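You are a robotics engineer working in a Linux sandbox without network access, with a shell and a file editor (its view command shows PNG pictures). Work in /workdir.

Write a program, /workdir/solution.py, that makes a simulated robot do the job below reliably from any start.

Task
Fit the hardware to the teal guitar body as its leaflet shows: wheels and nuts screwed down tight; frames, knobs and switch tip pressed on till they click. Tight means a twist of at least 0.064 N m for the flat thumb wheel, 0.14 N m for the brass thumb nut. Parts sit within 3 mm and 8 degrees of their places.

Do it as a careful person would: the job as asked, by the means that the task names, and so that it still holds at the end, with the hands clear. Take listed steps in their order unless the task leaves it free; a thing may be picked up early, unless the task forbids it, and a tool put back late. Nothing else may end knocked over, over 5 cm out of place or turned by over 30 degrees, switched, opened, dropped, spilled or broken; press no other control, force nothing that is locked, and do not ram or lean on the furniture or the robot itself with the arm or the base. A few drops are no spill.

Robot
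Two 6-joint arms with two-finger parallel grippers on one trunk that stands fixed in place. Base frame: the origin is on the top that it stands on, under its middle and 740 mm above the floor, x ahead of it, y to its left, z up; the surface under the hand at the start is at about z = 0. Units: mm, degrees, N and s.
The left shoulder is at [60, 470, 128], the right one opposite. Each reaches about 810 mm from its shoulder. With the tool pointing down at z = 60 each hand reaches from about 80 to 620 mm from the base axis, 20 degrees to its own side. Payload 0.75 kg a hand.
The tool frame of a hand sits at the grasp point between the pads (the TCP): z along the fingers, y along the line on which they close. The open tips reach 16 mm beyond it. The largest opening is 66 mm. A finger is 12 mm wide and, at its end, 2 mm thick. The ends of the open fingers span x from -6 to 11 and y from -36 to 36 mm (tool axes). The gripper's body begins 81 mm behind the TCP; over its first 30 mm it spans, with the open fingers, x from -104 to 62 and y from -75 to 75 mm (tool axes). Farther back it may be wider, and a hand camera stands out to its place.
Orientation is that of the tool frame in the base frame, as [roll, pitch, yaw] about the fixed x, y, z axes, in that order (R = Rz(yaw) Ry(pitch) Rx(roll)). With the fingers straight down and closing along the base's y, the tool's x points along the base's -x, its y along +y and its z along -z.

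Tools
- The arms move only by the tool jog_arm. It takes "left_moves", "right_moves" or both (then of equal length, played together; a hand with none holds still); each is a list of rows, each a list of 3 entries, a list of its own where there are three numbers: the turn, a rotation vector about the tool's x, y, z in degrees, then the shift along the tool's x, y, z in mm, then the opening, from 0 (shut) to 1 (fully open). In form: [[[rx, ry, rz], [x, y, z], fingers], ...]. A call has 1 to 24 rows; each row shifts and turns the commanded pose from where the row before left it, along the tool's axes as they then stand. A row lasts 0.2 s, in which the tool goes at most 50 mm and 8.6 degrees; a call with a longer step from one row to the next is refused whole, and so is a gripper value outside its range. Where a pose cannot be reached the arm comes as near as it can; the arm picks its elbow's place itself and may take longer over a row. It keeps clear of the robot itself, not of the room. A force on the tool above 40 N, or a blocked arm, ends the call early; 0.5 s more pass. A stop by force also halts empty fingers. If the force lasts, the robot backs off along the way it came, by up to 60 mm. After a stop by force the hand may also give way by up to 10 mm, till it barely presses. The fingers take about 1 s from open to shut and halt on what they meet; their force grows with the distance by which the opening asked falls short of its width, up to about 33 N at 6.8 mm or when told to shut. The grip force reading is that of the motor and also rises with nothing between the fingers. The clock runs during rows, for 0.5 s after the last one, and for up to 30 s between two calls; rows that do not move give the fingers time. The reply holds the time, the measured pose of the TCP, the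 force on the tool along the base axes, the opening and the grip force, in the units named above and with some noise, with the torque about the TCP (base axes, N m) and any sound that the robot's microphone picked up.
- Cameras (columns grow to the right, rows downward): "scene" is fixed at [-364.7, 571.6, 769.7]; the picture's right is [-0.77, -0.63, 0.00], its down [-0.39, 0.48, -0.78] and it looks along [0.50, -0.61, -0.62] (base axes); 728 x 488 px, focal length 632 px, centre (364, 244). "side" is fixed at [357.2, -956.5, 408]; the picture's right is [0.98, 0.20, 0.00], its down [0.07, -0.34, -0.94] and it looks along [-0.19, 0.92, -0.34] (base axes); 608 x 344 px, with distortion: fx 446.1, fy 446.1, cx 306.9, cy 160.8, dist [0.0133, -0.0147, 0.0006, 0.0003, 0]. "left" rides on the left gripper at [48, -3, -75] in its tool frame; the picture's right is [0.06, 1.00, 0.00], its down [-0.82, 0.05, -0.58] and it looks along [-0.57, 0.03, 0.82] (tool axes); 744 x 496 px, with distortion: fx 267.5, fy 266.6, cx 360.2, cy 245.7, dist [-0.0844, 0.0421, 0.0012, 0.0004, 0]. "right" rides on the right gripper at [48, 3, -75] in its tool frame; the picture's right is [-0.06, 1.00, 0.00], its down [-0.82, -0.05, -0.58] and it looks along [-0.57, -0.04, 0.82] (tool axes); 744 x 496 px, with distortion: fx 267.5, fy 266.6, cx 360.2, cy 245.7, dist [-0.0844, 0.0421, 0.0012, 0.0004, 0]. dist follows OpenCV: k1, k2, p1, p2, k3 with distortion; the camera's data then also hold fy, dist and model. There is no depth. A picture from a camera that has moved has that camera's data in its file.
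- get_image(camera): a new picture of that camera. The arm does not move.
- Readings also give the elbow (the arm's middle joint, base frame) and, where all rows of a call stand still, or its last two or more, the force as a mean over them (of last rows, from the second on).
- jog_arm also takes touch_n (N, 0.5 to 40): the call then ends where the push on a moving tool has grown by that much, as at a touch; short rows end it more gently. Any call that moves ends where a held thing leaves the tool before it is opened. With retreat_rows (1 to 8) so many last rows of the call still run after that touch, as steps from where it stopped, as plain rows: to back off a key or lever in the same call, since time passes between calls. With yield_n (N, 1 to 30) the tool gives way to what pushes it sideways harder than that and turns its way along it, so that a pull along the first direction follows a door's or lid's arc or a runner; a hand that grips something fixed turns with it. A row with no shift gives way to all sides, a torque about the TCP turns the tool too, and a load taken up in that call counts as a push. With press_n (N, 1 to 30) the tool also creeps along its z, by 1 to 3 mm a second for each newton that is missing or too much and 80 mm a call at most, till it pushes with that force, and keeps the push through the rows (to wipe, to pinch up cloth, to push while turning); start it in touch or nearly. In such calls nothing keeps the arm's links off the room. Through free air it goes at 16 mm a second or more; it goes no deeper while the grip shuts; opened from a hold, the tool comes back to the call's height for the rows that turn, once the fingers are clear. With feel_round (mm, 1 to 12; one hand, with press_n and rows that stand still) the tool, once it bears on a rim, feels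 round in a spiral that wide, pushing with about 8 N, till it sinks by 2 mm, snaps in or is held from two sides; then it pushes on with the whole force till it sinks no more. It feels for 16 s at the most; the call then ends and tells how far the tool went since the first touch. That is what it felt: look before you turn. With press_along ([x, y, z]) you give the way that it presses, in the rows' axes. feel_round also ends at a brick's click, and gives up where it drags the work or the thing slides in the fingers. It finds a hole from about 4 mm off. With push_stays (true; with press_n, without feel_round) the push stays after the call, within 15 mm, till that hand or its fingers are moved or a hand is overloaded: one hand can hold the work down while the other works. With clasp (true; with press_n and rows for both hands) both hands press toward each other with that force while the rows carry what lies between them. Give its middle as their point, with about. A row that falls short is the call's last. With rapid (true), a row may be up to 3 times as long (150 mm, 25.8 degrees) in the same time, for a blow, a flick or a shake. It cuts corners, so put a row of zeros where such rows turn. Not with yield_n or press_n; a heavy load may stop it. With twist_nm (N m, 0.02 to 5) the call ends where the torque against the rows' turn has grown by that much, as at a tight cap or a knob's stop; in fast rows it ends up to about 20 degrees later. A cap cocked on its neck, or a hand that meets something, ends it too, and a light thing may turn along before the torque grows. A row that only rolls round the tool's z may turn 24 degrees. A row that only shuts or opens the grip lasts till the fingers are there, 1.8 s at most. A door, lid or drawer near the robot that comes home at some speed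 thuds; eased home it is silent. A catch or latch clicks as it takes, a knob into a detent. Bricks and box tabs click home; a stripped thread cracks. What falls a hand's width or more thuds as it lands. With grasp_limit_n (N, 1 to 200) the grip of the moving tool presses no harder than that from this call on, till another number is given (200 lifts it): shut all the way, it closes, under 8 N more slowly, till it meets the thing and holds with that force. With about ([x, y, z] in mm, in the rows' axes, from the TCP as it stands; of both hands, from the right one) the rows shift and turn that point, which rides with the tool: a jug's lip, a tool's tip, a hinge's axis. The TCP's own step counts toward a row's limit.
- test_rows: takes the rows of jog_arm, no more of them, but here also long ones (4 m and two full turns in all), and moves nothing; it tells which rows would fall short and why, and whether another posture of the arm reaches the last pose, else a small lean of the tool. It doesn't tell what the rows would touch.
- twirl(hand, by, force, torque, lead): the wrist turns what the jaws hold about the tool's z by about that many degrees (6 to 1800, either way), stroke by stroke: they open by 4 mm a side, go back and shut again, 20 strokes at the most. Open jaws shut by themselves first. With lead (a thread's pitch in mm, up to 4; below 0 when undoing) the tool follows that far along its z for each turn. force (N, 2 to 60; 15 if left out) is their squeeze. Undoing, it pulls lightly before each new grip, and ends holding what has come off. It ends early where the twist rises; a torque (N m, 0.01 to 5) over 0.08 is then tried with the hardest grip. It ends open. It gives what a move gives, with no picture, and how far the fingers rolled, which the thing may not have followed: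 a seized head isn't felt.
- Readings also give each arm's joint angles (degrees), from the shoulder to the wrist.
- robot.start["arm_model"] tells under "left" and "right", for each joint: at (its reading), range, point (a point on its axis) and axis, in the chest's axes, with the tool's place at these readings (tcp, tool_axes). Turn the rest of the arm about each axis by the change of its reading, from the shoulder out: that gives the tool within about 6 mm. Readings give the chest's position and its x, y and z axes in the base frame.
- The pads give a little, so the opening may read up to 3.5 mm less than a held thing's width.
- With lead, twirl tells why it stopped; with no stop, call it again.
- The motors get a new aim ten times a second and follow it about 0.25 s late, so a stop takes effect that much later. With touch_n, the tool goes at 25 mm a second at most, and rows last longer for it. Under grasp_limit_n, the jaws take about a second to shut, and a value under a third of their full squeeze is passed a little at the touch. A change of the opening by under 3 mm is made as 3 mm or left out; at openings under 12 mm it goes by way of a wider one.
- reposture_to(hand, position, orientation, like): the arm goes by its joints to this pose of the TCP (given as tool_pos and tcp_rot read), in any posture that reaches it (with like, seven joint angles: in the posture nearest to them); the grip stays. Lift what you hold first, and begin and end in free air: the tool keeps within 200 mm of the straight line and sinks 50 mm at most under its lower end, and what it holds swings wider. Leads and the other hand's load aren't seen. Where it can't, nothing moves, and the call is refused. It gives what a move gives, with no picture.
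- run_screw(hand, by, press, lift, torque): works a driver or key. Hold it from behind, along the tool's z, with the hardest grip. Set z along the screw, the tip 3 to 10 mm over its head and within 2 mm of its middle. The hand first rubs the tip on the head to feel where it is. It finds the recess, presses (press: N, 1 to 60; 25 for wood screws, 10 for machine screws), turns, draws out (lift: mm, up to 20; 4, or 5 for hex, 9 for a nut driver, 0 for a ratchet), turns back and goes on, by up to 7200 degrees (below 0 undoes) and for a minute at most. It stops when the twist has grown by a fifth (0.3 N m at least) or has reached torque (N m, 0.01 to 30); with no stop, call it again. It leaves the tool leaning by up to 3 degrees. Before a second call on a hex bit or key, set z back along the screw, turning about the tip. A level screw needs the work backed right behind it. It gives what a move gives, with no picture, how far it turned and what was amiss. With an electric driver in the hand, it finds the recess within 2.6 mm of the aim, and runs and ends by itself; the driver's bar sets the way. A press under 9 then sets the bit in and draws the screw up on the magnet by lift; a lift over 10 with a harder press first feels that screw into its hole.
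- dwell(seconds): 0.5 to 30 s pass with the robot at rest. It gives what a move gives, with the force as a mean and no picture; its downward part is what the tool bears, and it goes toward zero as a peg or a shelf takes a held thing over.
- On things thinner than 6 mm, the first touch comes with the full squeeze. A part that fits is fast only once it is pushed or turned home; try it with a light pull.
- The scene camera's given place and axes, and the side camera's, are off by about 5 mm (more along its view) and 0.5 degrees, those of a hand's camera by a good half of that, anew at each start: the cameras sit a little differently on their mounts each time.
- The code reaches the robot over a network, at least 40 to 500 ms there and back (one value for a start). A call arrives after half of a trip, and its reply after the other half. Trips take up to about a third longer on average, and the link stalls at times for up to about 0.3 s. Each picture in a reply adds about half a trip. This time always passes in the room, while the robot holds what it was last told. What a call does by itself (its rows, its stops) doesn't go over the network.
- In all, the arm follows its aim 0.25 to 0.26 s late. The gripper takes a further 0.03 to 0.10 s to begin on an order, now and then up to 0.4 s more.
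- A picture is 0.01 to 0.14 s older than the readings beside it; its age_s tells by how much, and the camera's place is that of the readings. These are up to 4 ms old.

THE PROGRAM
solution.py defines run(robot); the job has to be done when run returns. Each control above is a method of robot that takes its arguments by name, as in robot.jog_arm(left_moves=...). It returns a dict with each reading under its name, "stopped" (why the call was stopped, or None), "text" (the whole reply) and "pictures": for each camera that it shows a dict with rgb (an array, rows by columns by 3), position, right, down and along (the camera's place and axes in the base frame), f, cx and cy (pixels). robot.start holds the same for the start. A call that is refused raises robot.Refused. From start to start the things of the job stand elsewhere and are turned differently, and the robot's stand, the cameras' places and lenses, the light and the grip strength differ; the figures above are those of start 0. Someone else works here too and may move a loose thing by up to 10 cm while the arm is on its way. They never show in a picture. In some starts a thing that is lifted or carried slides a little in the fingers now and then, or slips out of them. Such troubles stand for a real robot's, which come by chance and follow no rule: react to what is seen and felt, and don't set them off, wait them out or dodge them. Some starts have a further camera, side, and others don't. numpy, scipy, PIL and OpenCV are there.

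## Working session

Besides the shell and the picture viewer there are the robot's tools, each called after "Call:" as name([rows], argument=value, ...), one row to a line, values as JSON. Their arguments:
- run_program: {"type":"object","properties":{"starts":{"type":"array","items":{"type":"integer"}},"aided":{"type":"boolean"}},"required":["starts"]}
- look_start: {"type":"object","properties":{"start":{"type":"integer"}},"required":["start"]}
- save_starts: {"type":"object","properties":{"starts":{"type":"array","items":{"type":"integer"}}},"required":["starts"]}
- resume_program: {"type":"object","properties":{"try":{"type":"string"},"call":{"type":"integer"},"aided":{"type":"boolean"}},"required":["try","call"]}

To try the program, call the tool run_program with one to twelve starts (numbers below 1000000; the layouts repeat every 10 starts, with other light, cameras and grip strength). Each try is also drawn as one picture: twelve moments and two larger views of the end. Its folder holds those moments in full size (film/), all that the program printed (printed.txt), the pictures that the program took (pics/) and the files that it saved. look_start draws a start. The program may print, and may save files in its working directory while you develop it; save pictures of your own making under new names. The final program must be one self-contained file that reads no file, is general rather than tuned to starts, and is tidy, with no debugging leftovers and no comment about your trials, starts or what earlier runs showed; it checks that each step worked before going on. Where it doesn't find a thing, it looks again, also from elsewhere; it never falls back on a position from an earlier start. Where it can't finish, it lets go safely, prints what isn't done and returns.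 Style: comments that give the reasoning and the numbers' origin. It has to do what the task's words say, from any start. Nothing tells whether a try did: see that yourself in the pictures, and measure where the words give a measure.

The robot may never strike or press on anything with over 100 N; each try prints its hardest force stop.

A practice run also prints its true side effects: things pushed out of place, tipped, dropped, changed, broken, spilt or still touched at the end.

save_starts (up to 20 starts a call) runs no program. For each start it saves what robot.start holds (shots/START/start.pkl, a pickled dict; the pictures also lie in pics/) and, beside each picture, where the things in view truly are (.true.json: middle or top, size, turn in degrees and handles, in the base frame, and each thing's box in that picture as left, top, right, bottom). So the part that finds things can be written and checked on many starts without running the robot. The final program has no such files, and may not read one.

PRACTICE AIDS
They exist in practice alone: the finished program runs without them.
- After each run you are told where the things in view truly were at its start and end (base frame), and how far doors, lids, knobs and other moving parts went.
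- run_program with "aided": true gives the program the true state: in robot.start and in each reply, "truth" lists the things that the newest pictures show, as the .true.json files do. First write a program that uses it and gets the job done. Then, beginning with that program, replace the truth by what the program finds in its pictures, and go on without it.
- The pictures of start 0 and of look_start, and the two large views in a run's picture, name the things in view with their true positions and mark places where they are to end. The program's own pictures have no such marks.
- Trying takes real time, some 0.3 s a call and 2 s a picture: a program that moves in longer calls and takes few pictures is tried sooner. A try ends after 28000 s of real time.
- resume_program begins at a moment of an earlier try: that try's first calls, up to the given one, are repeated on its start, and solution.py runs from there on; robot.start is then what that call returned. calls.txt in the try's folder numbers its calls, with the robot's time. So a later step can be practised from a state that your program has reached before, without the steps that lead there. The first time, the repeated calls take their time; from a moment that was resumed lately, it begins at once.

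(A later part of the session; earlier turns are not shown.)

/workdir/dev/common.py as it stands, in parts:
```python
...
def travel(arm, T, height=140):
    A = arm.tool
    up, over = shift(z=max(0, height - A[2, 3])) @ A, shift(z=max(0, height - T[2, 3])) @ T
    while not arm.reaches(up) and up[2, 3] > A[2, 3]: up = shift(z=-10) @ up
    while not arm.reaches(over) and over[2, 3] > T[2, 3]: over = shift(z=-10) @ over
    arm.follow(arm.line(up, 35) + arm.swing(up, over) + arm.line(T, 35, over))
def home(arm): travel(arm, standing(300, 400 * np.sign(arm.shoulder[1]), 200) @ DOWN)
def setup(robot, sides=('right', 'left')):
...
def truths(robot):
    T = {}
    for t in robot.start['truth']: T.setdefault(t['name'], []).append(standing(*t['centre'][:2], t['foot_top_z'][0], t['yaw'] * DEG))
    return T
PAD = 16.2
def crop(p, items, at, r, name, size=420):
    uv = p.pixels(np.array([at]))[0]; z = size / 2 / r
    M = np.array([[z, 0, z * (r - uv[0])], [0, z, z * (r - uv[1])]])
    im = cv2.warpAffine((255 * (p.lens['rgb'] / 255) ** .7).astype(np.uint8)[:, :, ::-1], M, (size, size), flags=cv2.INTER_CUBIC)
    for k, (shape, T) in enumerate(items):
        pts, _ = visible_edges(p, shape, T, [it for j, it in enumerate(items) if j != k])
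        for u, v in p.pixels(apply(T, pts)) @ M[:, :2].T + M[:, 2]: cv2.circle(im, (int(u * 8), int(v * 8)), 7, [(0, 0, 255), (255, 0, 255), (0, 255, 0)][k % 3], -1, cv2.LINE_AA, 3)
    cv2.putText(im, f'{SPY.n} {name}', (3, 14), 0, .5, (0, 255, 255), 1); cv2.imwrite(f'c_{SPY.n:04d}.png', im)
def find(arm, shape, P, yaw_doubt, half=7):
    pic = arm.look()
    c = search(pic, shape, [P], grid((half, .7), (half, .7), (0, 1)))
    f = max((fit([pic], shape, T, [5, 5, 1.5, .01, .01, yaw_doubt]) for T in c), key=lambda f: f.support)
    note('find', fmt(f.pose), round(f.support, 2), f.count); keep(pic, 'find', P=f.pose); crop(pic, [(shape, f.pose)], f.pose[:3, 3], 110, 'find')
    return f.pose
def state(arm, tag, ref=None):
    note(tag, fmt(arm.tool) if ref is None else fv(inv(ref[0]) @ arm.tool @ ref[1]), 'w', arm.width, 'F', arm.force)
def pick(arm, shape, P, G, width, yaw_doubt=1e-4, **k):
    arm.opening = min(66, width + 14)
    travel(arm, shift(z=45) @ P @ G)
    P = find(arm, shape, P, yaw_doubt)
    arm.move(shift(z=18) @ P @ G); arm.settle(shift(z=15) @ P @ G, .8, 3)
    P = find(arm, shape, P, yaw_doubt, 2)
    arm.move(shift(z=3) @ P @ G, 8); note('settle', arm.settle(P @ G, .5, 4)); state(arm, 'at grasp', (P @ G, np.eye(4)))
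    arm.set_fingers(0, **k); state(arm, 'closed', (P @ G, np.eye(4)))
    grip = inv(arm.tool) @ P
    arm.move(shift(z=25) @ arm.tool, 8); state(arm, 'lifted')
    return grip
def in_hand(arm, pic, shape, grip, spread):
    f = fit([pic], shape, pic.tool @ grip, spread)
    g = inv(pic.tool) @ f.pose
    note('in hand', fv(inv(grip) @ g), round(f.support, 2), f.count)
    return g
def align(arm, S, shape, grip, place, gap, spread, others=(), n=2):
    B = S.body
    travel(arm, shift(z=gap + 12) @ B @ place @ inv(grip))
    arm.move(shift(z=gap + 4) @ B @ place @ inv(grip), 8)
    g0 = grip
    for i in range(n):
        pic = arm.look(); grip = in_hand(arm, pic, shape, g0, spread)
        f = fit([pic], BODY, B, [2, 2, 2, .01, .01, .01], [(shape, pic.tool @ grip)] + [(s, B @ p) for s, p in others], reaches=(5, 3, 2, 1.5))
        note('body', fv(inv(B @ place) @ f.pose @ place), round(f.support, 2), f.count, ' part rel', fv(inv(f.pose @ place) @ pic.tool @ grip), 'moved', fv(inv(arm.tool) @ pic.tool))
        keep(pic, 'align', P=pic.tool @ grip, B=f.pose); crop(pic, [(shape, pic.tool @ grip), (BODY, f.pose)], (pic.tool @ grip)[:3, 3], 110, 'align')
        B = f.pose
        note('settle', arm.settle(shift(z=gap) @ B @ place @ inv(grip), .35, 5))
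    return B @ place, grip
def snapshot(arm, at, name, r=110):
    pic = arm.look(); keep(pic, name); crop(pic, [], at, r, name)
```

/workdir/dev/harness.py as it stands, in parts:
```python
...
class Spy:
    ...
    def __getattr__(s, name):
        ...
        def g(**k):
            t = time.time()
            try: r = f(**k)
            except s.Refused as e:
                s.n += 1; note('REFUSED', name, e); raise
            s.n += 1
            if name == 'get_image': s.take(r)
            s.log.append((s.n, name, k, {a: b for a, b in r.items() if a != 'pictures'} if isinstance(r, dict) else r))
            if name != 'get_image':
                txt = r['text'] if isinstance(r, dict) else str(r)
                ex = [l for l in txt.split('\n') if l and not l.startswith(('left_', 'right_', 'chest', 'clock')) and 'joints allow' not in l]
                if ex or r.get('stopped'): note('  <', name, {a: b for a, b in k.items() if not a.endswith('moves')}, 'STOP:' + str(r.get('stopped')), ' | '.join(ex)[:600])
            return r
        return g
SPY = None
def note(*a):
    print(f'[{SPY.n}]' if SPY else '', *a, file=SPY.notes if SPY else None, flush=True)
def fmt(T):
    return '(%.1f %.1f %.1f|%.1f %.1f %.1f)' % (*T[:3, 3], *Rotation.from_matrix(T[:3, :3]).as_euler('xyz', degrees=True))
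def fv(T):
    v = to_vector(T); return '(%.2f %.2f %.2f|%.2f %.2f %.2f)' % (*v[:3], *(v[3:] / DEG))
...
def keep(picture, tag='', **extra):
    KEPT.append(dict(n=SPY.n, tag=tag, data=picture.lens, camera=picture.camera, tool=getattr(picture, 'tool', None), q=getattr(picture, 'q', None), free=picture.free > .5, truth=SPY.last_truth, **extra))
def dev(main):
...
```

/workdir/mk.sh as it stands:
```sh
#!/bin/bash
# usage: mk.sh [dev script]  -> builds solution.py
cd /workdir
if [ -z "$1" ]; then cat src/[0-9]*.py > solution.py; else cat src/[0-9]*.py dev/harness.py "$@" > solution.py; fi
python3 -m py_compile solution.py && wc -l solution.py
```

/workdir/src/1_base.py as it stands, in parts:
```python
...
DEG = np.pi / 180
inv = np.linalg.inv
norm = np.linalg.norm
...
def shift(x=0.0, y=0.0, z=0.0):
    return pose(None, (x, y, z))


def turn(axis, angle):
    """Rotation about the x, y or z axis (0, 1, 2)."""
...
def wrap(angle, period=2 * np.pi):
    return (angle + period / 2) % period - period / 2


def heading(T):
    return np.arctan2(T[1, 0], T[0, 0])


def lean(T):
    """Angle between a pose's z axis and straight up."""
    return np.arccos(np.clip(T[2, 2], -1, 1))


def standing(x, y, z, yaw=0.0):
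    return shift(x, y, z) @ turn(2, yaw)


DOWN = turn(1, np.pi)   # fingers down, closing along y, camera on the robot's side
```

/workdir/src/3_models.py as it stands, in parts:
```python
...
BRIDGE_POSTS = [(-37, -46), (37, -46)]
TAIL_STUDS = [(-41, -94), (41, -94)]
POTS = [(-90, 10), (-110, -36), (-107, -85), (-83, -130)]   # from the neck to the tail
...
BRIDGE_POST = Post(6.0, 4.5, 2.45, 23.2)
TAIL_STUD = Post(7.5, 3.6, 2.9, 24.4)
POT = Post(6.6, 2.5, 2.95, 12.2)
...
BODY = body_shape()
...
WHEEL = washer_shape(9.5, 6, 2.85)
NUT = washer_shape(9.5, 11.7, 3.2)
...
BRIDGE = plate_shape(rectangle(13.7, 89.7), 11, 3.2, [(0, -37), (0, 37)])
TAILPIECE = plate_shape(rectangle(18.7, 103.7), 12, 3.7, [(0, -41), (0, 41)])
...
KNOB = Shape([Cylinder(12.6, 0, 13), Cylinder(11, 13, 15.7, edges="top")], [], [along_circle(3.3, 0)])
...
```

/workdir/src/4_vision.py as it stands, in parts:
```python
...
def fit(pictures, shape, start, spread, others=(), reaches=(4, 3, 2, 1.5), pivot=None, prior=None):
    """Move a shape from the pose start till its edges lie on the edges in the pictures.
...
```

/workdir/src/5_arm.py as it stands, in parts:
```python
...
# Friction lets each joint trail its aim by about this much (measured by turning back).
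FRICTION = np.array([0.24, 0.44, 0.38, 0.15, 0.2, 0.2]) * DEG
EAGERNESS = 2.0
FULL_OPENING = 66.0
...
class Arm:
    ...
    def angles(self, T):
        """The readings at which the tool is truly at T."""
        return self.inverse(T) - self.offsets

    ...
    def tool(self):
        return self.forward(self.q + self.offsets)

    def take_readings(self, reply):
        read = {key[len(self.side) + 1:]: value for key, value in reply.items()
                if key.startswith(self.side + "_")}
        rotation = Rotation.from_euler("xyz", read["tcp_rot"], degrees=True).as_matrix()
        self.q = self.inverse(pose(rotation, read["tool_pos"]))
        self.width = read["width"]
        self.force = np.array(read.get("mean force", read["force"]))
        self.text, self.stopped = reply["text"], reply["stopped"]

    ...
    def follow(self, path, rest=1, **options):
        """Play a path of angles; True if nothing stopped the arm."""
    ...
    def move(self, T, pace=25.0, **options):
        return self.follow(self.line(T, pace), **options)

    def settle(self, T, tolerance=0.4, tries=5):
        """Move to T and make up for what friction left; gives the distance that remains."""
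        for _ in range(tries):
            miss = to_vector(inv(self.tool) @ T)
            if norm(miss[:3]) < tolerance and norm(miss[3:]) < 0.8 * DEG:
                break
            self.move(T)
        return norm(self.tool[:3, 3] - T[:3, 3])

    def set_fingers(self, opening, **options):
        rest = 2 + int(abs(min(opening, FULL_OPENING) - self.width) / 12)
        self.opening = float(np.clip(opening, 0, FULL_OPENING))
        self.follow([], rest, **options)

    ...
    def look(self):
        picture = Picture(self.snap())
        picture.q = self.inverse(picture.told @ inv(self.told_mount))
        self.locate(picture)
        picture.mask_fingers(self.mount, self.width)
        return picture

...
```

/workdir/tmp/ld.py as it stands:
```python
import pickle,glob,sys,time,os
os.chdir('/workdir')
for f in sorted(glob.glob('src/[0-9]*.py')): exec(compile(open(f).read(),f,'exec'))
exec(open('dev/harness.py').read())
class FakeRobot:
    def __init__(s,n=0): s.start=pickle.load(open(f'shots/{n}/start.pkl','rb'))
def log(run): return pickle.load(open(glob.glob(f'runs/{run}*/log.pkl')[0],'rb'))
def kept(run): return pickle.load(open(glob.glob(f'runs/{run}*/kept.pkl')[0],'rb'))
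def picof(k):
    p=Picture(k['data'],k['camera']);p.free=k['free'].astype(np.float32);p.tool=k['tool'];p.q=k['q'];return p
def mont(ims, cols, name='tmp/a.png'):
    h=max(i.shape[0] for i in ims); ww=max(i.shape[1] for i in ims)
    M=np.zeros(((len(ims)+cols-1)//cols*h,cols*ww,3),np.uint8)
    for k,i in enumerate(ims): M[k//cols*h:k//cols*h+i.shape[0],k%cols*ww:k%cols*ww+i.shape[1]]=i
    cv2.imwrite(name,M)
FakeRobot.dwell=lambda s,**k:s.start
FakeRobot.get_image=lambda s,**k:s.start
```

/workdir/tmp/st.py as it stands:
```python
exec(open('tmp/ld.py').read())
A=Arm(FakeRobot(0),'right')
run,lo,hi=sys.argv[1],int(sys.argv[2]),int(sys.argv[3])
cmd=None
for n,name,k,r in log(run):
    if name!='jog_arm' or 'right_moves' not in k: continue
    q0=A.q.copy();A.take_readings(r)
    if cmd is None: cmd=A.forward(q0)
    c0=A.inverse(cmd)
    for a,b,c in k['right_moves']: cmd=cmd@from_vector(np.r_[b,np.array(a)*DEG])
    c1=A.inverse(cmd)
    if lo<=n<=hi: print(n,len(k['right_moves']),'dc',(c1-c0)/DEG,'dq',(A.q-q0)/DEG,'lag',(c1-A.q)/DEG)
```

```bash
cd /workdir && python3 - <<'E'
s=open('src/5_arm.py').read()
a=s.index("    def settle(self");b=s.index("    def set_fingers")
s=s[:a]+'''    def ease(self, T, way, heights=(14, 7, 0), tolerance=1.5):
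        """Come down to T from the direction way, in steps; gives the distance that remains.

        A joint at rest breaks loose with a jump of 0.2 to 0.4 degrees, so nudging to and fro
        is no use.  Steps in one direction keep the joints sliding, each makes up for the
        last one's miss, and a poor landing is tried again from above.
        """
        for attempt in range(4):
            for height in heights if attempt == 0 else (14, 7, 0):
                self.move(shift(*np.multiply(way, height)) @ T)
            miss = norm(self.tool[:3, 3] - T[:3, 3])
            if miss < tolerance + 0.3 * attempt:
                break
        return miss

    def roll(self, angle, pace=24 * DEG, rest=1, **options):
        """Turn the tool about its own z, which takes the last joint alone."""
        count = int(abs(angle) / pace) + 1
        steps = [angle / count / DEG] * count + [0] * rest
        rows = [[[0, 0, step], [0, 0, 0], self.opening / FULL_OPENING] for step in steps]
        self.take_readings(self.robot.jog_arm(**{self.side + "_moves": rows}, **options))
        self.lag[5] = np.sign(angle) * FRICTION[5]
        return not self.stopped

'''+s[b:]
s=s.replace('''        self.text, self.stopped =''','''        self.twist = -np.dot(read["moment"], rotation[:, 2])
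        self.text, self.stopped =''')
open('src/5_arm.py','w').write(s)
s=open('dev/common.py').read()
a=s.index("def pick(");b=s.index("def in_hand")
s=s[:a]+'''UP = (0, 0, 1)
def tru(name, at):
    ts = [t for t in SPY.log[-1][3].get('truth', []) if name in t['name']] or [t for t in SPY.last_truth if name in t['name']]
    if not ts: return 'not seen'
    t = min(ts, key=lambda t: norm(np.array(t['centre'][:2]) - at[:2])); return f"{t['centre']} yaw {t['yaw']} tilt {t['tilt']} z {t['foot_top_z']}"
def pick(arm, shape, P, G, width, yaw_doubt=1e-4, **k):
    arm.opening = min(66, width + 14)
    travel(arm, shift(z=45) @ P @ G)
    P = find(arm, shape, P, yaw_doubt)
    arm.move(shift(z=24) @ P @ G)
    P = find(arm, shape, P, yaw_doubt, 2)
    note('ease', arm.ease(P @ G, UP)); state(arm, 'at grasp', (P @ G, np.eye(4)))
    arm.set_fingers(0, **k); state(arm, 'closed', (P @ G, np.eye(4)))
    grip = inv(arm.tool) @ P
    arm.move(shift(z=25) @ arm.tool, 8); state(arm, 'lifted')
    return grip
'''+s[b:]
a=s.index("def align(");b=s.index("def snapshot")
s=s[:a]+'''def align(arm, S, shape, grip, place, gap, spread, others=()):
    B = S.body
    travel(arm, shift(z=gap + 24) @ B @ place @ inv(grip))
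    g0 = grip
    for h in (16, 9):
        arm.move(shift(z=gap + h) @ B @ place @ inv(grip))
        pic = arm.look(); grip = in_hand(arm, pic, shape, g0, spread)
        f = fit([pic], BODY, B, [2, 2, 2, .01, .01, .01], [(shape, pic.tool @ grip)] + [(s, B @ p) for s, p in others], reaches=(5, 3, 2, 1.5))
        note('body', fv(inv(B @ place) @ f.pose @ place), round(f.support, 2), f.count, ' part rel', fv(inv(f.pose @ place) @ pic.tool @ grip))
        keep(pic, 'align', P=pic.tool @ grip, B=f.pose)
        B = f.pose
    crop(pic, [(shape, pic.tool @ grip), (BODY, f.pose)], (pic.tool @ grip)[:3, 3], 110, 'align')
    note('ease', arm.ease(shift(z=gap) @ B @ place @ inv(grip), UP, (0,)))
    return B @ place, grip
'''+s[b:]
open('dev/common.py','w').write(s)
E
cat > dev/x7.py <<'E'
def main(robot):
    (L, R), S = setup(robot, ['right'])
    T = truths(robot)
    for i in (0,):
        P = standing(*T['flat thumb wheel'][i][:3, 3], 20 * DEG)
        G = shift(x=0, z=PAD + 0.3) @ DOWN
        grip = pick(R, WHEEL, P, G, 19)
        place = standing(*BRIDGE_POSTS[i], BRIDGE_POST.top, 50 * DEG)
        X, grip = align(R, S, WHEEL, grip, place, 3, [1, 1, .7, .02, .02, 1e-4])
        ref = X, grip
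        state(R, 'hover', ref)
        R.follow([], 10, press_n=5, feel_round=3); R.lag *= 0; state(R, 'feel', ref)
        def st(tag): note(tag, (R.tool[:3, 3] - X[:3, 3]), 'tilt %.1f J6 %.1f' % (180 - lean(R.tool) / DEG, R.q[5] / DEG), 'w', R.width, 'F', R.force, 'tw %.2f' % R.twist, tru('wheel', X[:3, 3]))
        z = (R.tool @ grip)[2, 3]
        R.set_fingers(29); st('open')
        for k in range(7):
            R.roll(-160 * DEG - R.q[5]); st('back')
            H = standing(*X[:2, 3], z + PAD, heading(R.tool @ DOWN)) @ DOWN
            if norm(H[:3, 3] - R.tool[:3, 3]) > 1.2: R.ease(H, UP); st('eased')
            R.set_fingers(0); st('shut')
            for j in range(4):
                ok = R.roll(80 * DEG, twist_nm=0.1); st('roll')
                if not ok: break
            if not ok:
                for j in range(12):
                    R.roll(3 * DEG); st('fine')
                    if R.twist > .45 or R.q[5] > 165 * DEG: break
                if R.twist > .25: break
            R.set_fingers(29); z -= 0.7
        R.set_fingers(30); R.move(shift(z=40) @ R.tool, 10); snapshot(R, X[:3, 3], 'after')
    home(R)
run = dev(main)
E
./mk.sh dev/common.py dev/x7.py
```

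```text
933 solution.py
```

Call:
run_program(starts=[8], aided=true)

```text
start 8: the program ran to its end; ended at 215 s after 131 calls; force stops 0; side effects: none; picture: runs/015_start8/film.png
truly, at the start (base frame, mm): silver pickup middle [96.0, 89.0, 17.0], turned -127.0 degrees; black pickup middle [95.0, 297.0, 17.0], turned -166.0 degrees; silver bridge middle [249.0, -443.0, 7.0], turned 172.0 degrees; black tailpiece middle [247.0, -293.0, 6.0], turned 143.0 degrees; black switch ring middle [516.0, 269.0, 16.0], turned -63.0 degrees; white pickguard middle [467.0, 361.0, 16.0], turned -63.0 degrees; cream pickup frame middle [262.0, 274.0, 5.0], turned -91.0 degrees; cream pickup frame middle [375.0, 327.0, 5.0], turned 6.0 degrees; flat thumb wheel middle [332.0, -317.0, 15.0], turned -87.0 degrees; brass thumb nut middle [519.0, -317.0, 6.0], turned 167.0 degrees; flat thumb wheel middle [387.0, -314.0, 15.0], turned -87.0 degrees; brass thumb nut middle [384.0, -447.0, 12.0], turned -165.0 degrees; gold guitar knob middle [27.0, -160.0, 8.0], turned 134.0 degrees; gold guitar knob middle [124.0, -153.0, 8.0], turned -51.0 degrees; black guitar knob middle [172.0, -267.0, 8.0], turned -52.0 degrees; black guitar knob middle [63.0, -291.0, 8.0], turned 115.0 degrees
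truly, at the end (base frame, mm): silver pickup middle [96.0, 89.0, 17.0], turned -127.0 degrees; black pickup middle [95.0, 297.0, 17.0], turned -166.0 degrees; silver bridge middle [249.0, -443.0, 7.0], turned 172.0 degrees; black tailpiece middle [247.0, -293.0, 6.0], turned 143.0 degrees; black switch ring middle [516.0, 269.0, 16.0], turned -63.0 degrees; white pickguard middle [467.0, 361.0, 16.0], turned -63.0 degrees; cream pickup frame middle [262.0, 274.0, 5.0], turned -91.0 degrees; cream pickup frame middle [375.0, 327.0, 5.0], turned 6.0 degrees; flat thumb wheel middle [303.0, -104.0, 49.0], turned -62.0 degrees; brass thumb nut middle [519.0, -317.0, 6.0], turned 167.0 degrees; flat thumb wheel middle [385.0, -314.0, 15.0], turned -86.0 degrees; brass thumb nut middle [383.0, -447.0, 12.0], turned -165.0 degrees; gold guitar knob middle [27.0, -160.0, 8.0], turned 134.0 degrees; gold guitar knob middle [124.0, -153.0, 8.0], turned -51.0 degrees; black guitar knob middle [172.0, -267.0, 8.0], turned -52.0 degrees; black guitar knob middle [63.0, -291.0, 8.0], turned 115.0 degrees
```

```bash
cd /workdir && cat runs/015*/notes.txt | cut -c1-200 | sed 's/  */ /g' | tail -80
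```

```text
[4] left 0.9402985074626866 (-0.18 -0.04 6.63|-0.24 0.12 0.18)
[5] right 0.9861111111111112 (0.81 -0.61 -4.33|0.15 0.10 -0.10)
[8] right 0 (-8.78 19.97 -1.40|0.37 -2.27 0.06) 0.98 563
[10] right 1 (1.61 0.39 0.12|0.10 -0.03 -0.08) 0.96 685
[12] right 2 (-0.27 -1.97 -0.74|-0.12 -0.08 -0.03) 0.94 570
[14] right 3 (0.22 -0.77 0.83|-0.03 -0.15 -0.03) 0.97 434
[16] right 4 (1.05 -0.44 -0.71|-0.12 -0.07 -0.02) 0.96 324
[16] (329.3 -56.8 41.0|-0.0 -0.1 0.9) [ 0.03 -0.54 0.47 1.37 1.75 -0.79]
[19] find (322.0 -315.9 12.3|0.0 -0.2 20.0) 0.84 69
[21] find (321.5 -316.1 12.8|0.0 -0.2 20.0) 0.8 69
[24] ease 1.3031727547667733
[24] at grasp (-0.13 -0.03 -1.30|0.02 -0.15 0.21) w 33.1 F [ 0.7 -0.2 3. ]
[25] closed (0.71 1.18 -0.24|-0.39 0.04 0.19) w 16.5 F [-0.18 0.59 3.23]
[26] lifted (317.8 -317.0 52.3|179.8 -0.3 -160.0) w 16.5 F [-0.8 0.2 -4.3]
[29] in hand (-0.01 1.19 -0.51|-0.13 0.75 -0.00) 0.93 43
[29] body (-0.58 -0.31 -0.22|-0.13 -0.03 -0.04) 0.96 315 part rel (0.61 -0.05 16.85|-0.19 0.62 -0.08)
[31] in hand (-0.02 1.11 -0.42|-0.01 0.68 -0.00) 0.98 43
[31] body (0.23 0.01 0.44|-0.00 -0.01 -0.00) 0.97 300 part rel (-0.24 -0.93 8.96|0.13 0.08 -0.08)
[32] ease 1.2219743378618158
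[32] hover (-0.74 -0.77 3.51|0.15 -0.08 -0.05) w 16.5 F [0. 1.3 2.3]
[33] < jog_arm {'press_n': 5, 'feel_round': 3} STOP:stopped in row 10 (right hand): it sank and bears again, or is held from two sides; the commanded pose is now the measured one the right tool went
[33] feel (-0.78 0.13 -14.93|0.02 0.02 0.08) w 16.5 F [-0.24 0.27 5.81]
[34] open [-1.63 -1.65 2.16] tilt 0.5 J6 7.4 w 28.7 F [-0.65 -0.91 -0.26] tw 0.01 [303.0, -104.0, 52.0] yaw -62.0 tilt 0 z [49.0, 55.0]
[35] back [-0.71 -0.97 2.21] tilt 0.8 J6 -159.6 w 28.7 F [0.5 1.6 0.3] tw -0.07 [303.0, -104.0, 52.0] yaw -62.0 tilt 0 z [49.0, 55.0]
[47] eased [-0.03 -0.67 4.03] tilt 0.5 J6 -159.5 w 28.7 F [1.1 0.8 2.9] tw 0.08 [303.0, -104.0, 52.0] yaw -62.0 tilt 0 z [49.0, 55.0]
[48] shut [-0.41 -0.09 3.72] tilt 0.6 J6 -159.1 w 17.4 F [1.06 1.88 4.13] tw 0.01 [303.0, -104.0, 52.0] yaw -62.0 tilt 0 z [49.0, 55.0]
[49] roll [-0.21 0.63 3.72] tilt 0.7 J6 -79.9 w 17.4 F [-1.4 -1.1 1.8] tw 0.12 [303.0, -104.0, 51.0] yaw -142.0 tilt 0 z [48.0, 54.0]
[50] roll [0.19 0.62 3.7 ] tilt 0.8 J6 0.3 w 17.4 F [-0.4 -1. 0.6] tw 0.14 [303.0, -104.0, 51.0] yaw 138.0 tilt 0 z [48.0, 54.0]
[51] roll [0.38 0.13 3.52] tilt 0.7 J6 80.2 w 17.4 F [-1. -1.8 1.6] tw 0.14 [303.0, -104.0, 51.0] yaw 57.0 tilt 0 z [48.0, 54.0]
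[52] roll [ 0.08 -0.36 3.05] tilt 0.5 J6 160.4 w 17.4 F [1.7 2.3 6.3] tw 0.08 [303.0, -104.0, 51.0] yaw -23.0 tilt 0 z [48.0, 54.0]
[54] back [ 0.08 -0.85 1.47] tilt 0.3 J6 -159.3 w 29.3 F [1. 1.4 1.7] tw -0.10 [303.0, -104.0, 51.0] yaw -24.0 tilt 0 z [48.0, 54.0]
[63] eased [0.58 0.66 0.7 ] tilt 0.2 J6 -159.3 w 29.3 F [-0.2 -1.3 1.2] tw 0.03 [303.0, -104.0, 51.0] yaw -24.0 tilt 0 z [48.0, 54.0]
[64] shut [0.69 1.05 0.49] tilt 0.3 J6 -159.3 w 16.8 F [-0.27 0.96 3.67] tw 0.03 [303.0, -104.0, 51.0] yaw -26.0 tilt 0 z [48.0, 54.0]
[65] roll [ 0.87 -0.22 0.32] tilt 0.0 J6 -80.0 w 16.8 F [-1. 0.6 5.2] tw 0.09 [303.0, -104.0, 51.0] yaw -106.0 tilt 0 z [48.0, 54.0]
[66] roll [-0.23 -0.23 0.24] tilt 0.2 J6 0.4 w 16.8 F [-0.3 0.7 7.2] tw 0.12 [303.0, -104.0, 51.0] yaw 173.0 tilt 0 z [48.0, 54.0]
[67] roll [-0.52 0.77 -0.36] tilt 0.2 J6 80.4 w 16.8 F [-1.8 -0.8 4.2] tw 0.05 [303.0, -104.0, 50.0] yaw 93.0 tilt 0 z [47.0, 53.0]
[68] roll [ 0.19 1.16 -0.4 ] tilt 0.3 J6 160.4 w 16.8 F [-0.4 0.1 3. ] tw 0.07 [303.0, -104.0, 50.0] yaw 12.0 tilt 0 z [47.0, 53.0]
[70] back [ 0.49 -0.64 -2.16] tilt 0.2 J6 -159.2 w 28.7 F [-1.3 -0.9 1.4] tw -0.08 [303.0, -104.0, 50.0] yaw 12.0 tilt 0 z [47.0, 53.0]
[82] eased [1.17 0.84 4.06] tilt 0.4 J6 -159.1 w 28.7 F [0.8 1.8 2.1] tw -0.03 [303.0, -104.0, 50.0] yaw 12.0 tilt 0 z [47.0, 53.0]
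[83] shut [1.18 1.14 3.34] tilt 0.6 J6 -159.2 w 16.5 F [0.91 2.1 4.35] tw -0.08 [303.0, -104.0, 50.0] yaw 14.0 tilt 0 z [47.0, 53.0]
[84] roll [ 0.88 -0.47 2.95] tilt 0.4 J6 -79.3 w 16.5 F [0.7 2.2 9.3] tw 0.14 [303.0, -104.0, 50.0] yaw -66.0 tilt 0 z [47.0, 53.0]
[85] roll [-0.62 -0.89 2.87] tilt 0.3 J6 0.9 w 16.5 F [-0.7 -0.5 8. ] tw 0.10 [303.0, -104.0, 50.0] yaw -146.0 tilt 0 z [47.0, 53.0]
[86] roll [-1.21 0.71 2.56] tilt 0.4 J6 80.8 w 16.5 F [0.1 0.6 6.1] tw 0.05 [303.0, -104.0, 50.0] yaw 134.0 tilt 0 z [47.0, 53.0]
[87] roll [0.11 1.61 2.42] tilt 0.7 J6 160.6 w 16.5 F [-0.4 -0.2 2.1] tw 0.05 [303.0, -104.0, 49.0] yaw 54.0 tilt 0 z [46.0, 53.0]
[89] back [ 0. -1.49 -0.61] tilt 0.4 J6 -159.5 w 28.4 F [-1.6 -2.6 0.7] tw -0.07 [303.0, -104.0, 49.0] yaw 54.0 tilt 0 z [46.0, 52.0]
[95] eased [-0.81 -0.66 0.16] tilt 0.5 J6 -159.8 w 28.4 F [-1.2 -1. 2.4] tw 0.03 [303.0, -104.0, 49.0] yaw 54.0 tilt 0 z [46.0, 52.0]
[96] shut [-1.22 -0.93 -0.11] tilt 0.5 J6 -159.8 w 16.8 F [-0.75 -0.36 2.37] tw 0.02 [303.0, -104.0, 49.0] yaw 55.0 tilt 0 z [46.0, 52.0]
[97] roll [-1.3 1.46 -0.53] tilt 0.9 J6 -80.4 w 16.8 F [-1.8 -1.3 2. ] tw 0.11 [303.0, -104.0, 49.0] yaw -22.0 tilt 0 z [46.0, 52.0]
[98] < jog_arm {'twist_nm': 0.1} STOP:stopped in row 5 (right hand): the torque grew by the amount asked; the commanded pose is now the measured one stopped in row 5 (right hand): the torque grew by
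[98] roll [-0.03 -1.43 -0.38] tilt 0.1 J6 -26.9 w 17.7 F [0.7 0.8 3.9] tw -0.18 [303.0, -104.0, 49.0] yaw -48.0 tilt 0 z [46.0, 52.0]
[99] fine [-0.12 -1.53 -0.39] tilt 0.1 J6 -25.2 w 17.7 F [-1. -1.8 2.7] tw 0.16 [303.0, -104.0, 49.0] yaw -49.0 tilt 0 z [46.0, 52.0]
[100] fine [-0.23 -1.53 -0.38] tilt 0.1 J6 -22.1 w 17.7 F [-1.5 -2. 2.3] tw 0.06 [303.0, -104.0, 49.0] yaw -51.0 tilt 0 z [46.0, 52.0]
[101] fine [-0.53 -1.93 -0.37] tilt 0.1 J6 -19.1 w 17.4 F [-1.4 -3. 3.7] tw 0.09 [303.0, -104.0, 49.0] yaw -51.0 tilt 0 z [46.0, 52.0]
[102] fine [-0.83 -2.03 -0.67] tilt 0.2 J6 -16.6 w 17.1 F [-0.3 -1.3 5.5] tw 0.18 [303.0, -104.0, 49.0] yaw -51.0 tilt 0 z [46.0, 52.0]
[103] fine [-0.93 -2.13 -0.67] tilt 0.2 J6 -13.4 w 16.8 F [-2. -2.1 4. ] tw 0.16 [303.0, -104.0, 49.0] yaw -51.0 tilt 0 z [46.0, 52.0]
[104] fine [-0.93 -1.82 -0.77] tilt 0.2 J6 -10.3 w 16.8 F [-1. -2.6 3.5] tw 0.18 [303.0, -104.0, 49.0] yaw -51.0 tilt 0 z [46.0, 52.0]
[105] fine [-1.03 -1.72 -0.77] tilt 0.2 J6 -7.3 w 16.8 F [-2.8 -6.3 0.4] tw 0.16 [303.0, -104.0, 49.0] yaw -52.0 tilt 0 z [46.0, 52.0]
[106] fine [-1.03 -1.52 -0.77] tilt 0.3 J6 -4.2 w 16.5 F [-1.5 -3.8 0.7] tw 0.20 [303.0, -104.0, 49.0] yaw -54.0 tilt 0 z [46.0, 52.0]
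[107] fine [-1.02 -1.44 -0.58] tilt 0.2 J6 -1.4 w 16.5 F [-1.1 -4.2 0.9] tw 0.18 [303.0, -104.0, 49.0] yaw -56.0 tilt 0 z [46.0, 52.0]
[108] fine [-1.12 -1.34 -0.58] tilt 0.2 J6 2.0 w 16.5 F [-2.5 -4. 1.1] tw 0.19 [303.0, -104.0, 49.0] yaw -59.0 tilt 0 z [46.0, 52.0]
[109] fine [-1.22 -1.24 -0.58] tilt 0.2 J6 4.8 w 16.5 F [-2.7 -3.1 0.4] tw 0.20 [303.0, -104.0, 49.0] yaw -61.0 tilt 0 z [46.0, 52.0]
[110] fine [-1.12 -1.04 -0.59] tilt 0.2 J6 7.9 w 16.5 F [-1.6 -2.9 -0.4] tw 0.20 [303.0, -104.0, 49.0] yaw -62.0 tilt 0 z [46.0, 52.0]
[112] back [ 0.21 0.55 -1.05] tilt 0.7 J6 -159.2 w 28.7 F [ 0.4 1.1 -1. ] tw -0.06 [303.0, -104.0, 49.0] yaw -62.0 tilt 0 z [46.0, 52.0]
[113] shut [ 0.31 0.34 -1.05] tilt 0.7 J6 -159.2 w 17.7 F [ 0.9 1.6 -0.1] tw -0.11 [303.0, -104.0, 49.0] yaw -62.0 tilt 0 z [46.0, 52.0]
[114] < jog_arm {'twist_nm': 0.1} STOP:stopped in row 3 (right hand): the torque grew by the amount asked; the commanded pose is now the measured one stopped in row 3 (right hand): the torque grew b
[114] roll [ 0.71 0.44 -1.06] tilt 0.7 J6 -150.9 w 16.8 F [-1. -0.1 -0.2] tw -0.08 [303.0, -104.0, 49.0] yaw -42.0 tilt 0 z [46.0, 52.0]
[115] fine [ 0.71 0.44 -0.96] tilt 0.7 J6 -150.0 w 16.5 F [ 0. -1.3 0.3] tw 0.15 [303.0, -104.0, 49.0] yaw -43.0 tilt 0 z [46.0, 52.0]
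[116] fine [ 0.7 0.35 -0.95] tilt 0.7 J6 -147.1 w 16.5 F [ 0.1 -0.7 0.6] tw 0.16 [303.0, -104.0, 49.0] yaw -45.0 tilt 0 z [46.0, 52.0]
[117] fine [ 0.7 0.35 -0.95] tilt 0.7 J6 -144.1 w 16.5 F [ 0.6 0.6 -0.2] tw 0.15 [303.0, -104.0, 49.0] yaw -48.0 tilt 0 z [46.0, 52.0]
[118] fine [ 0.71 0.34 -1.06] tilt 0.7 J6 -141.0 w 16.5 F [-0.2 -1.1 0.3] tw 0.15 [303.0, -104.0, 49.0] yaw -51.0 tilt 0 z [46.0, 52.0]
[119] fine [ 0.7 0.35 -1.05] tilt 0.6 J6 -138.5 w 16.5 F [1.4 2.4 1.9] tw 0.24 [303.0, -104.0, 49.0] yaw -53.0 tilt 0 z [46.0, 52.0]
[120] fine [ 0.7 0.25 -1.05] tilt 0.7 J6 -135.5 w 16.5 F [2.3 2. 1.8] tw 0.24 [303.0, -104.0, 49.0] yaw -56.0 tilt 0 z [46.0, 52.0]
[121] fine [ 0.7 0.25 -1.04] tilt 0.6 J6 -132.0 w 16.5 F [ 0. -1.4 -2.1] tw 0.15 [303.0, -104.0, 49.0] yaw -59.0 tilt 0 z [46.0, 52.0]
[122] fine [ 0.7 0.25 -1.05] tilt 0.6 J6 -129.4 w 16.5 F [2.1 3.2 2.2] tw 0.22 [303.0, -104.0, 49.0] yaw -61.0 tilt 0 z [46.0, 52.0]
[123] fine [ 0.4 0.25 -1.05] tilt 0.7 J6 -126.5 w 16.5 F [-0.9 -1.7 0. ] tw 0.30 [303.0, -104.0, 49.0] yaw -62.0 tilt 0 z [46.0, 52.0]
[124] fine [ 0.41 0.24 -0.95] tilt 0.6 J6 -123.5 w 16.8 F [ 0.4 -0.9 1. ] tw 0.43 [303.0, -104.0, 49.0] yaw -62.0 tilt 0 z [46.0, 52.0]
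[125] fine [ 0.71 0.34 -0.76] tilt 0.7 J6 -120.6 w 16.8 F [2.8 0.6 0.9] tw 0.40 [303.0, -104.0, 49.0] yaw -62.0 tilt 0 z [46.0, 52.0]
[126] fine [ 1.01 0.33 -0.77] tilt 0.7 J6 -117.8 w 17.1 F [2.1 1.5 0.3] tw 0.37 [303.0, -104.0, 49.0] yaw -62.0 tilt 0 z [46.0, 52.0]
[131] real 77 cpu 1
```

```bash
cd /workdir && python3 tmp/st.py 015 34 47 | sed 's/  */ /g';  python3 tmp/st.py 015 68 82 | sed 's/  */ /g'
```

```text
34 3 dc [ 0. 0. 0. -0. 0. 0.] dq [-0.05 0.07 -0.09 0.16 0.31 -0.13] lag [ -2.91 5.65 -13.09 0.54 7.22 -3.31]
35 8 dc [ 0. 0. 0. -0. 0. -167.42] dq [ 0.02 -0.04 0.06 -0.17 -0.39 -167.02] lag [ -2.93 5.69 -13.15 0.7 7.61 -3.7 ]
36 2 dc [ 0.12 -0.2 -3.28 -0.17 3.81 0.33] dq [ 0.01 -0.02 -2.13 -0.02 3.76 -0.03] lag [ -2.82 5.51 -14.3 0.56 7.65 -3.35]
37 2 dc [ 0.09 0.46 1.54 -0.09 -1.99 0.17] dq [-0.02 -0.01 0.15 0.04 -1.76 -0.02] lag [ -2.72 5.98 -12.92 0.43 7.42 -3.16]
38 2 dc [ 0.05 0.69 1.21 -0.19 -0.97 0.13] dq [ 0.03 0.6 0.84 -0.07 -1. 0.09] lag [ -2.69 6.07 -12.55 0.31 7.45 -3.11]
39 2 dc [-0. -1.28 -2.33 -0.04 2.71 0.05] dq [ 0.03 -0.32 -0.82 -0.25 2.51 0.09] lag [ -2.72 5.11 -14.06 0.52 7.65 -3.15]
40 2 dc [-0.03 -0.17 1.2 0.5 -1.75 -0.04] dq [ 0.01 -0.12 0.02 0.42 -1.43 -0.05] lag [ -2.77 5.06 -12.88 0.59 7.33 -3.15]
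41 2 dc [-0.05 1.21 1.16 -0.6 -1.02 0. ] dq [-0.04 0.29 0.64 -0.31 -0.83 0.01] lag [ -2.77 5.98 -12.36 0.31 7.14 -3.15]
42 2 dc [ 0.04 -1.2 -2.11 0.2 2.47 0.03] dq [ 0.02 -0.34 -0.45 -0.22 1.94 -0.02] lag [ -2.75 5.13 -14.01 0.73 7.67 -3.1 ]
43 2 dc [-0. 0.32 0.46 0.31 -1.38 0.06] dq [-0.01 -0.06 0.01 0.2 -0.87 0.02] lag [ -2.75 5.51 -13.56 0.84 7.15 -3.07]
44 2 dc [ 0.03 0.86 1.37 0.03 -1.26 0.03] dq [-0.02 0.28 0.55 0.16 -1.53 0.13] lag [ -2.71 6.1 -12.75 0.7 7.43 -3.18]
45 2 dc [ 0.01 -1.05 -2.25 -0.24 2.92 -0.4 ] dq [ 0.06 -0.05 -0.91 -0.05 2.8 -0.05] lag [ -2.76 5.1 -14.09 0.51 7.55 -3.52]
46 2 dc [-0.13 -0.18 1.44 -0.05 -1.87 -0.19] dq [-0.01 -0.07 0.18 -0.08 -1.47 -0.26] lag [ -2.88 4.99 -12.82 0.54 7.16 -3.46]
47 2 dc [-0.07 1.19 1.13 0.06 -1.02 0.61] dq [-0.03 -0.03 1.3 -0.06 -1.36 0.22] lag [ -2.91 6.21 -13. 0.66 7.49 -3.07]
68 5 dc [ 0. 0. 0. -0. -0. 80.] dq [-0.02 -0.05 0.08 -0.07 -0.32 80.06] lag [ -3.16 6.14 -13.07 0.42 7.79 -2.97]
69 3 dc [ 0. -0. 0. -0. -0. 0.] dq [-0.02 0.06 -0.06 -0.04 0.09 -0.01] lag [ -3.14 6.08 -13.01 0.45 7.7 -2.96]
70 15 dc [ 0. 0. 0. -0. 0. -320.43] dq [ -0.03 0.12 0.15 -0.22 0.1 -319.65] lag [ -3.11 5.96 -13.15 0.67 7.61 -3.75]
71 2 dc [ 0.13 -1.6 -2.61 0.27 2.83 0.07] dq [-0.03 -0.66 -1.56 0.32 2.66 -0.12] lag [ -2.95 5.02 -14.2 0.62 7.78 -3.56]
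72 2 dc [ 0.23 -0.31 1.92 -0.48 -1.86 0.23] dq [-0.02 -0.28 0.7 -0.42 -1.45 -0.02] lag [ -2.7 5. -12.97 0.56 7.37 -3.31]
73 2 dc [ 0.13 1.33 0.98 0.4 -0.95 0.25] dq [ 0.03 0.39 0.67 0.13 -1. -0. ] lag [ -2.6 5.94 -12.67 0.84 7.42 -3.06]
74 2 dc [ 0.05 -1.13 -2.36 0.09 2.66 0.17] dq [ 0.08 -0.18 -1.01 0.41 2.45 0.07] lag [ -2.64 4.99 -14.01 0.53 7.63 -2.96]
75 2 dc [-0.02 -0.17 1.47 -0.57 -1.83 -0.03] dq [ 0.2 -0.18 0.24 -0.8 -1.38 0.55] lag [ -2.85 5. -12.79 0.76 7.18 -3.53]
76 2 dc [-0.41 1.19 1. 0.67 -0.98 -0.7 ] dq [-0.07 0.11 0.71 0.58 -1.14 -0.4 ] lag [ -3.19 6.08 -12.5 0.85 7.34 -3.84]
77 2 dc [-0.14 -0.91 -2.31 -0.31 2.73 -0.08] dq [-0.3 -0.05 -1.19 0.03 2.94 -0.35] lag [ -3.03 5.22 -13.62 0.51 7.14 -3.57]
78 2 dc [ 0.46 0.09 1.79 -0.1 -2.22 0.6 ] dq [ 0.04 -0.02 0.98 -0.15 -2.73 0.14] lag [ -2.61 5.32 -12.82 0.56 7.65 -3.11]
79 2 dc [ 0.16 0.98 0.5 -0.03 -0.13 0.17] dq [ 0.15 0.13 0.39 -0.06 -0.07 0.08] lag [ -2.6 6.18 -12.71 0.59 7.59 -3.02]
80 2 dc [-0.07 -0.93 -2.54 0.24 2.63 0.11] dq [ 0.04 0.05 -1.36 0.04 2.79 0.08] lag [ -2.71 5.19 -13.89 0.78 7.43 -2.99]
81 2 dc [-0.18 -0.22 1.7 0.1 -2.2 -0.05] dq [-0.04 -0.23 0.76 0.27 -2.12 -0.02] lag [ -2.84 5.2 -12.95 0.61 7.35 -3.02]
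82 2 dc [-0.03 1.35 0.71 -0.58 -0.72 -0.02] dq [-0.02 0.41 0.16 -0.42 -0.43 0.08] lag [ -2.86 6.14 -12.4 0.45 7.07 -3.11]
```

```bash
cd /workdir && python3 - <<'E'
s=open('src/5_arm.py').read()
s=s.replace("[0.24, 0.44, 0.38, 0.15, 0.2, 0.2]","[0.25, 0.5, 0.45, 0.15, 0.2, 0.2]")
a=s.index("        for attempt in range(4):");b=s.index("    def roll")
s=s[:a]+'''        for height in heights:
            self.move(shift(*np.multiply(way, height)) @ T)
        for slack in (0, 0.3, 0.6):
            if norm(self.tool[:3, 3] - T[:3, 3]) < tolerance + slack:
                break
            self.follow([self.angles(shift(*np.multiply(way, h)) @ T) for h in (9, 18, 18, 12, 6, 0)])
        return norm(self.tool[:3, 3] - T[:3, 3])

'''+s[b:]
open('src/5_arm.py','w').write(s)
s=open('dev/harness.py').read()
s=s.replace("""if ex or r.get('stopped'): note('  <', name, {a: b for a, b in k.items() if not a.endswith('moves')}, 'STOP:' + str(r.get('stopped')), ' | '.join(ex)[:600])""",
"""if ex or r.get('stopped'): note('  <', name if name != 'jog_arm' else '', *(f'{a}={np.round(b, 2) if a != "hand" else b}' for a, b in k.items() if not a.endswith('moves')), short(' | '.join(ex) or str(r.get('stopped'))))""")
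s=s.replace("SPY = None\n","""SPY = None
def short(t):
    for a, b in (('; the commanded pose is now the measured one', ' [cmd=meas]'), ("; the commanded pose now lies on the row's line, as far along as the tool got", ' [cmd on line]'), ('stopped in row', 'row'), (' (right hand)', ''), (' (left hand)', ''), ('tool went since the first touch', 'went'), ('the force on the tool changed by as much as was asked', 'touch'), ('the torque grew by the amount asked', 'twist'), ('it sank and bears again, or is held from two sides', 'sank')): t = t.replace(a, b)
    return t[:400]
""")
open('dev/harness.py','w').write(s)
E
cat > dev/x8.py <<'E'
def screw(R, X, grip, name, target, destroy):
    def st(tag): note(tag, (R.tool[:3, 3] - X[:3, 3]), 'J6 %.0f' % (R.q[5] / DEG), 'w', R.width, 'tw %.2f' % R.twist, tru(name, X[:3, 3]))
    z = (R.tool @ grip)[2, 3] + PAD + 1
    st('in')
    for k in range(8):
        R.set_fingers(26); R.roll(-160 * DEG - R.q[5])
        H = standing(*X[:2, 3], z, heading(R.tool @ DOWN)) @ DOWN
        if norm(H[:3, 3] - R.tool[:3, 3]) > 2.2: st('back'); R.ease(H, UP, ())
        R.set_fingers(0); st('shut')
        ok = R.roll(320 * DEG, twist_nm=0.1); st('roll'); z -= .7
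        if not ok: break
    if R.q[5] > 60 * DEG: R.set_fingers(26); R.roll(-160 * DEG - R.q[5]); R.set_fingers(0); st('shut')
    for k in range(3):
        ok = R.roll(44 * DEG, 2 * DEG, twist_nm=target); st('slow')
        if not ok: break
    if destroy:
        R.set_fingers(26); R.roll(-160 * DEG - R.q[5]); R.set_fingers(0); st('shut'); tw = []
        for k in range(20): R.roll(6 * DEG, 3.1 * DEG); tw.append(R.twist)
        note(np.array(tw)); st('forced'); R.roll(200 * DEG); st('forced')
    R.set_fingers(27); st('open'); R.move(shift(z=40) @ R.tool, 10); snapshot(R, X[:3, 3], 'after'); st('left')
def nearest_yaw(P, G, want):
    return min((P @ turn(2, a) for a in (0, np.pi)), key=lambda Q: abs(wrap(heading(Q @ G @ DOWN) - want)))
def insert(R, X, grip, name, press=5):
    ref = X, grip; state(R, 'hover', ref)
    R.follow([], 10, press_n=press, feel_round=3); R.lag *= 0; state(R, 'feel', ref); note(tru(name, X[:3, 3])); snapshot(R, X[:3, 3], 'feel')
def main(robot):
    (L, R), S = setup(robot, ['right'])
    T = truths(robot)
    for i in (0, 1):
        P = standing(*T['flat thumb wheel'][i][:3, 3], 20 * DEG)
        grip = pick(R, WHEEL, P, shift(x=0, z=PAD + 0.5) @ DOWN, 19)
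        X, grip = align(R, S, WHEEL, grip, standing(*BRIDGE_POSTS[i], BRIDGE_POST.top, 50 * DEG), 3, [1, 1, .7, .02, .02, 1e-4])
        insert(R, X, grip, 'wheel'); screw(R, X, grip, 'wheel', .16, i)
    for name, shape, y, w, top in (('black tailpiece', TAILPIECE, -94, 19, 24.4), ('silver bridge', BRIDGE, -46, 14, 23.2)):
        G = shift(z=PAD + 2) @ turn(2, np.pi / 2) @ DOWN @ shift(x=-3)
        P = nearest_yaw(T[name][0], G, 0.3)
        grip = pick(R, shape, P, G, w, .05)
        X, grip = align(R, S, shape, grip, standing(0, y, top, -np.pi / 2), 3, [1, 1, .7, .03, .02, .02])
        insert(R, X, grip, name)
        R.set_fingers(w + 10); R.move(shift(z=40) @ R.tool, 10); snapshot(R, X[:3, 3], 'after'); note(tru(name, X[:3, 3]))
    for i in (0, 1):
        P = standing(*T['brass thumb nut'][i][:3, 3], 20 * DEG)
        grip = pick(R, NUT, P, shift(x=0, z=PAD + 3) @ DOWN, 19)
        X, grip = align(R, S, NUT, grip, standing(*TAIL_STUDS[i], TAIL_STUD.top, 50 * DEG), 3, [1, 1, .7, .02, .02, 1e-4])
        insert(R, X, grip, 'nut'); screw(R, X, shift(z=-2) @ grip, 'nut', .24, i)
    P = standing(*T['black guitar knob'][0][:3, 3], 20 * DEG)
    grip = pick(R, KNOB, P, shift(x=1, z=PAD + 3) @ DOWN, 25)
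    X, grip = align(R, S, KNOB, grip, standing(*POTS[2], POT.top, 50 * DEG), 3, [1, 1, .7, .02, .02, 1e-4])
    insert(R, X, grip, 'knob')
    for f in (10, 16, 22, 28): R.follow([], 8, press_n=f); state(R, 'press', (X, grip)); note(tru('knob', X[:3, 3]))
    R.set_fingers(36); R.move(shift(z=40) @ R.tool, 10); snapshot(R, X[:3, 3], 'after')
    home(R)
run = dev(main)
E
./mk.sh dev/common.py dev/x8.py
```

```text
957 solution.py
```

Call:
run_program(starts=[8], aided=true)

```text
start 8: the program ran to its end; ended at 768 s after 340 calls; force stops 0; side effects: none; picture: runs/016_start8/film.png
truly, at the start (base frame, mm): silver pickup middle [96.0, 89.0, 17.0], turned -127.0 degrees; black pickup middle [95.0, 297.0, 17.0], turned -166.0 degrees; silver bridge middle [249.0, -443.0, 7.0], turned 172.0 degrees; black tailpiece middle [247.0, -293.0, 6.0], turned 143.0 degrees; black switch ring middle [516.0, 269.0, 16.0], turned -63.0 degrees; white pickguard middle [467.0, 361.0, 16.0], turned -63.0 degrees; cream pickup frame middle [262.0, 274.0, 5.0], turned -91.0 degrees; cream pickup frame middle [375.0, 327.0, 5.0], turned 6.0 degrees; flat thumb wheel middle [332.0, -317.0, 15.0], turned -87.0 degrees; brass thumb nut middle [519.0, -317.0, 6.0], turned 167.0 degrees; flat thumb wheel middle [387.0, -314.0, 15.0], turned -87.0 degrees; brass thumb nut middle [384.0, -447.0, 12.0], turned -165.0 degrees; gold guitar knob middle [27.0, -160.0, 8.0], turned 134.0 degrees; gold guitar knob middle [124.0, -153.0, 8.0], turned -51.0 degrees; black guitar knob middle [172.0, -267.0, 8.0], turned -52.0 degrees; black guitar knob middle [63.0, -291.0, 8.0], turned 115.0 degrees
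truly, at the end (base frame, mm): silver pickup middle [96.0, 89.0, 17.0], turned -127.0 degrees; black pickup middle [95.0, 297.0, 17.0], turned -166.0 degrees; silver bridge middle [343.0, -100.0, 57.0], turned 91.0 degrees; black tailpiece middle [345.0, -157.0, 51.0], turned 102.0 degrees; black switch ring middle [516.0, 269.0, 16.0], turned -63.0 degrees; white pickguard middle [467.0, 361.0, 16.0], turned -63.0 degrees; cream pickup frame middle [262.0, 274.0, 5.0], turned -91.0 degrees; cream pickup frame middle [375.0, 327.0, 5.0], turned 6.0 degrees; flat thumb wheel middle [306.0, -101.0, 49.0], turned -42.0 degrees; brass thumb nut middle [302.0, -149.0, 63.0], turned -157.0 degrees; flat thumb wheel middle [406.0, -113.0, 45.0], turned 50.0 degrees; brass thumb nut middle [384.0, -149.0, 63.0], turned -164.0 degrees; gold guitar knob middle [27.0, -160.0, 8.0], turned 134.0 degrees; gold guitar knob middle [124.0, -153.0, 8.0], turned -51.0 degrees; black guitar knob middle [236.0, -140.0, 52.0], turned -20.0 degrees; black guitar knob middle [63.0, -291.0, 8.0], turned 115.0 degrees
```

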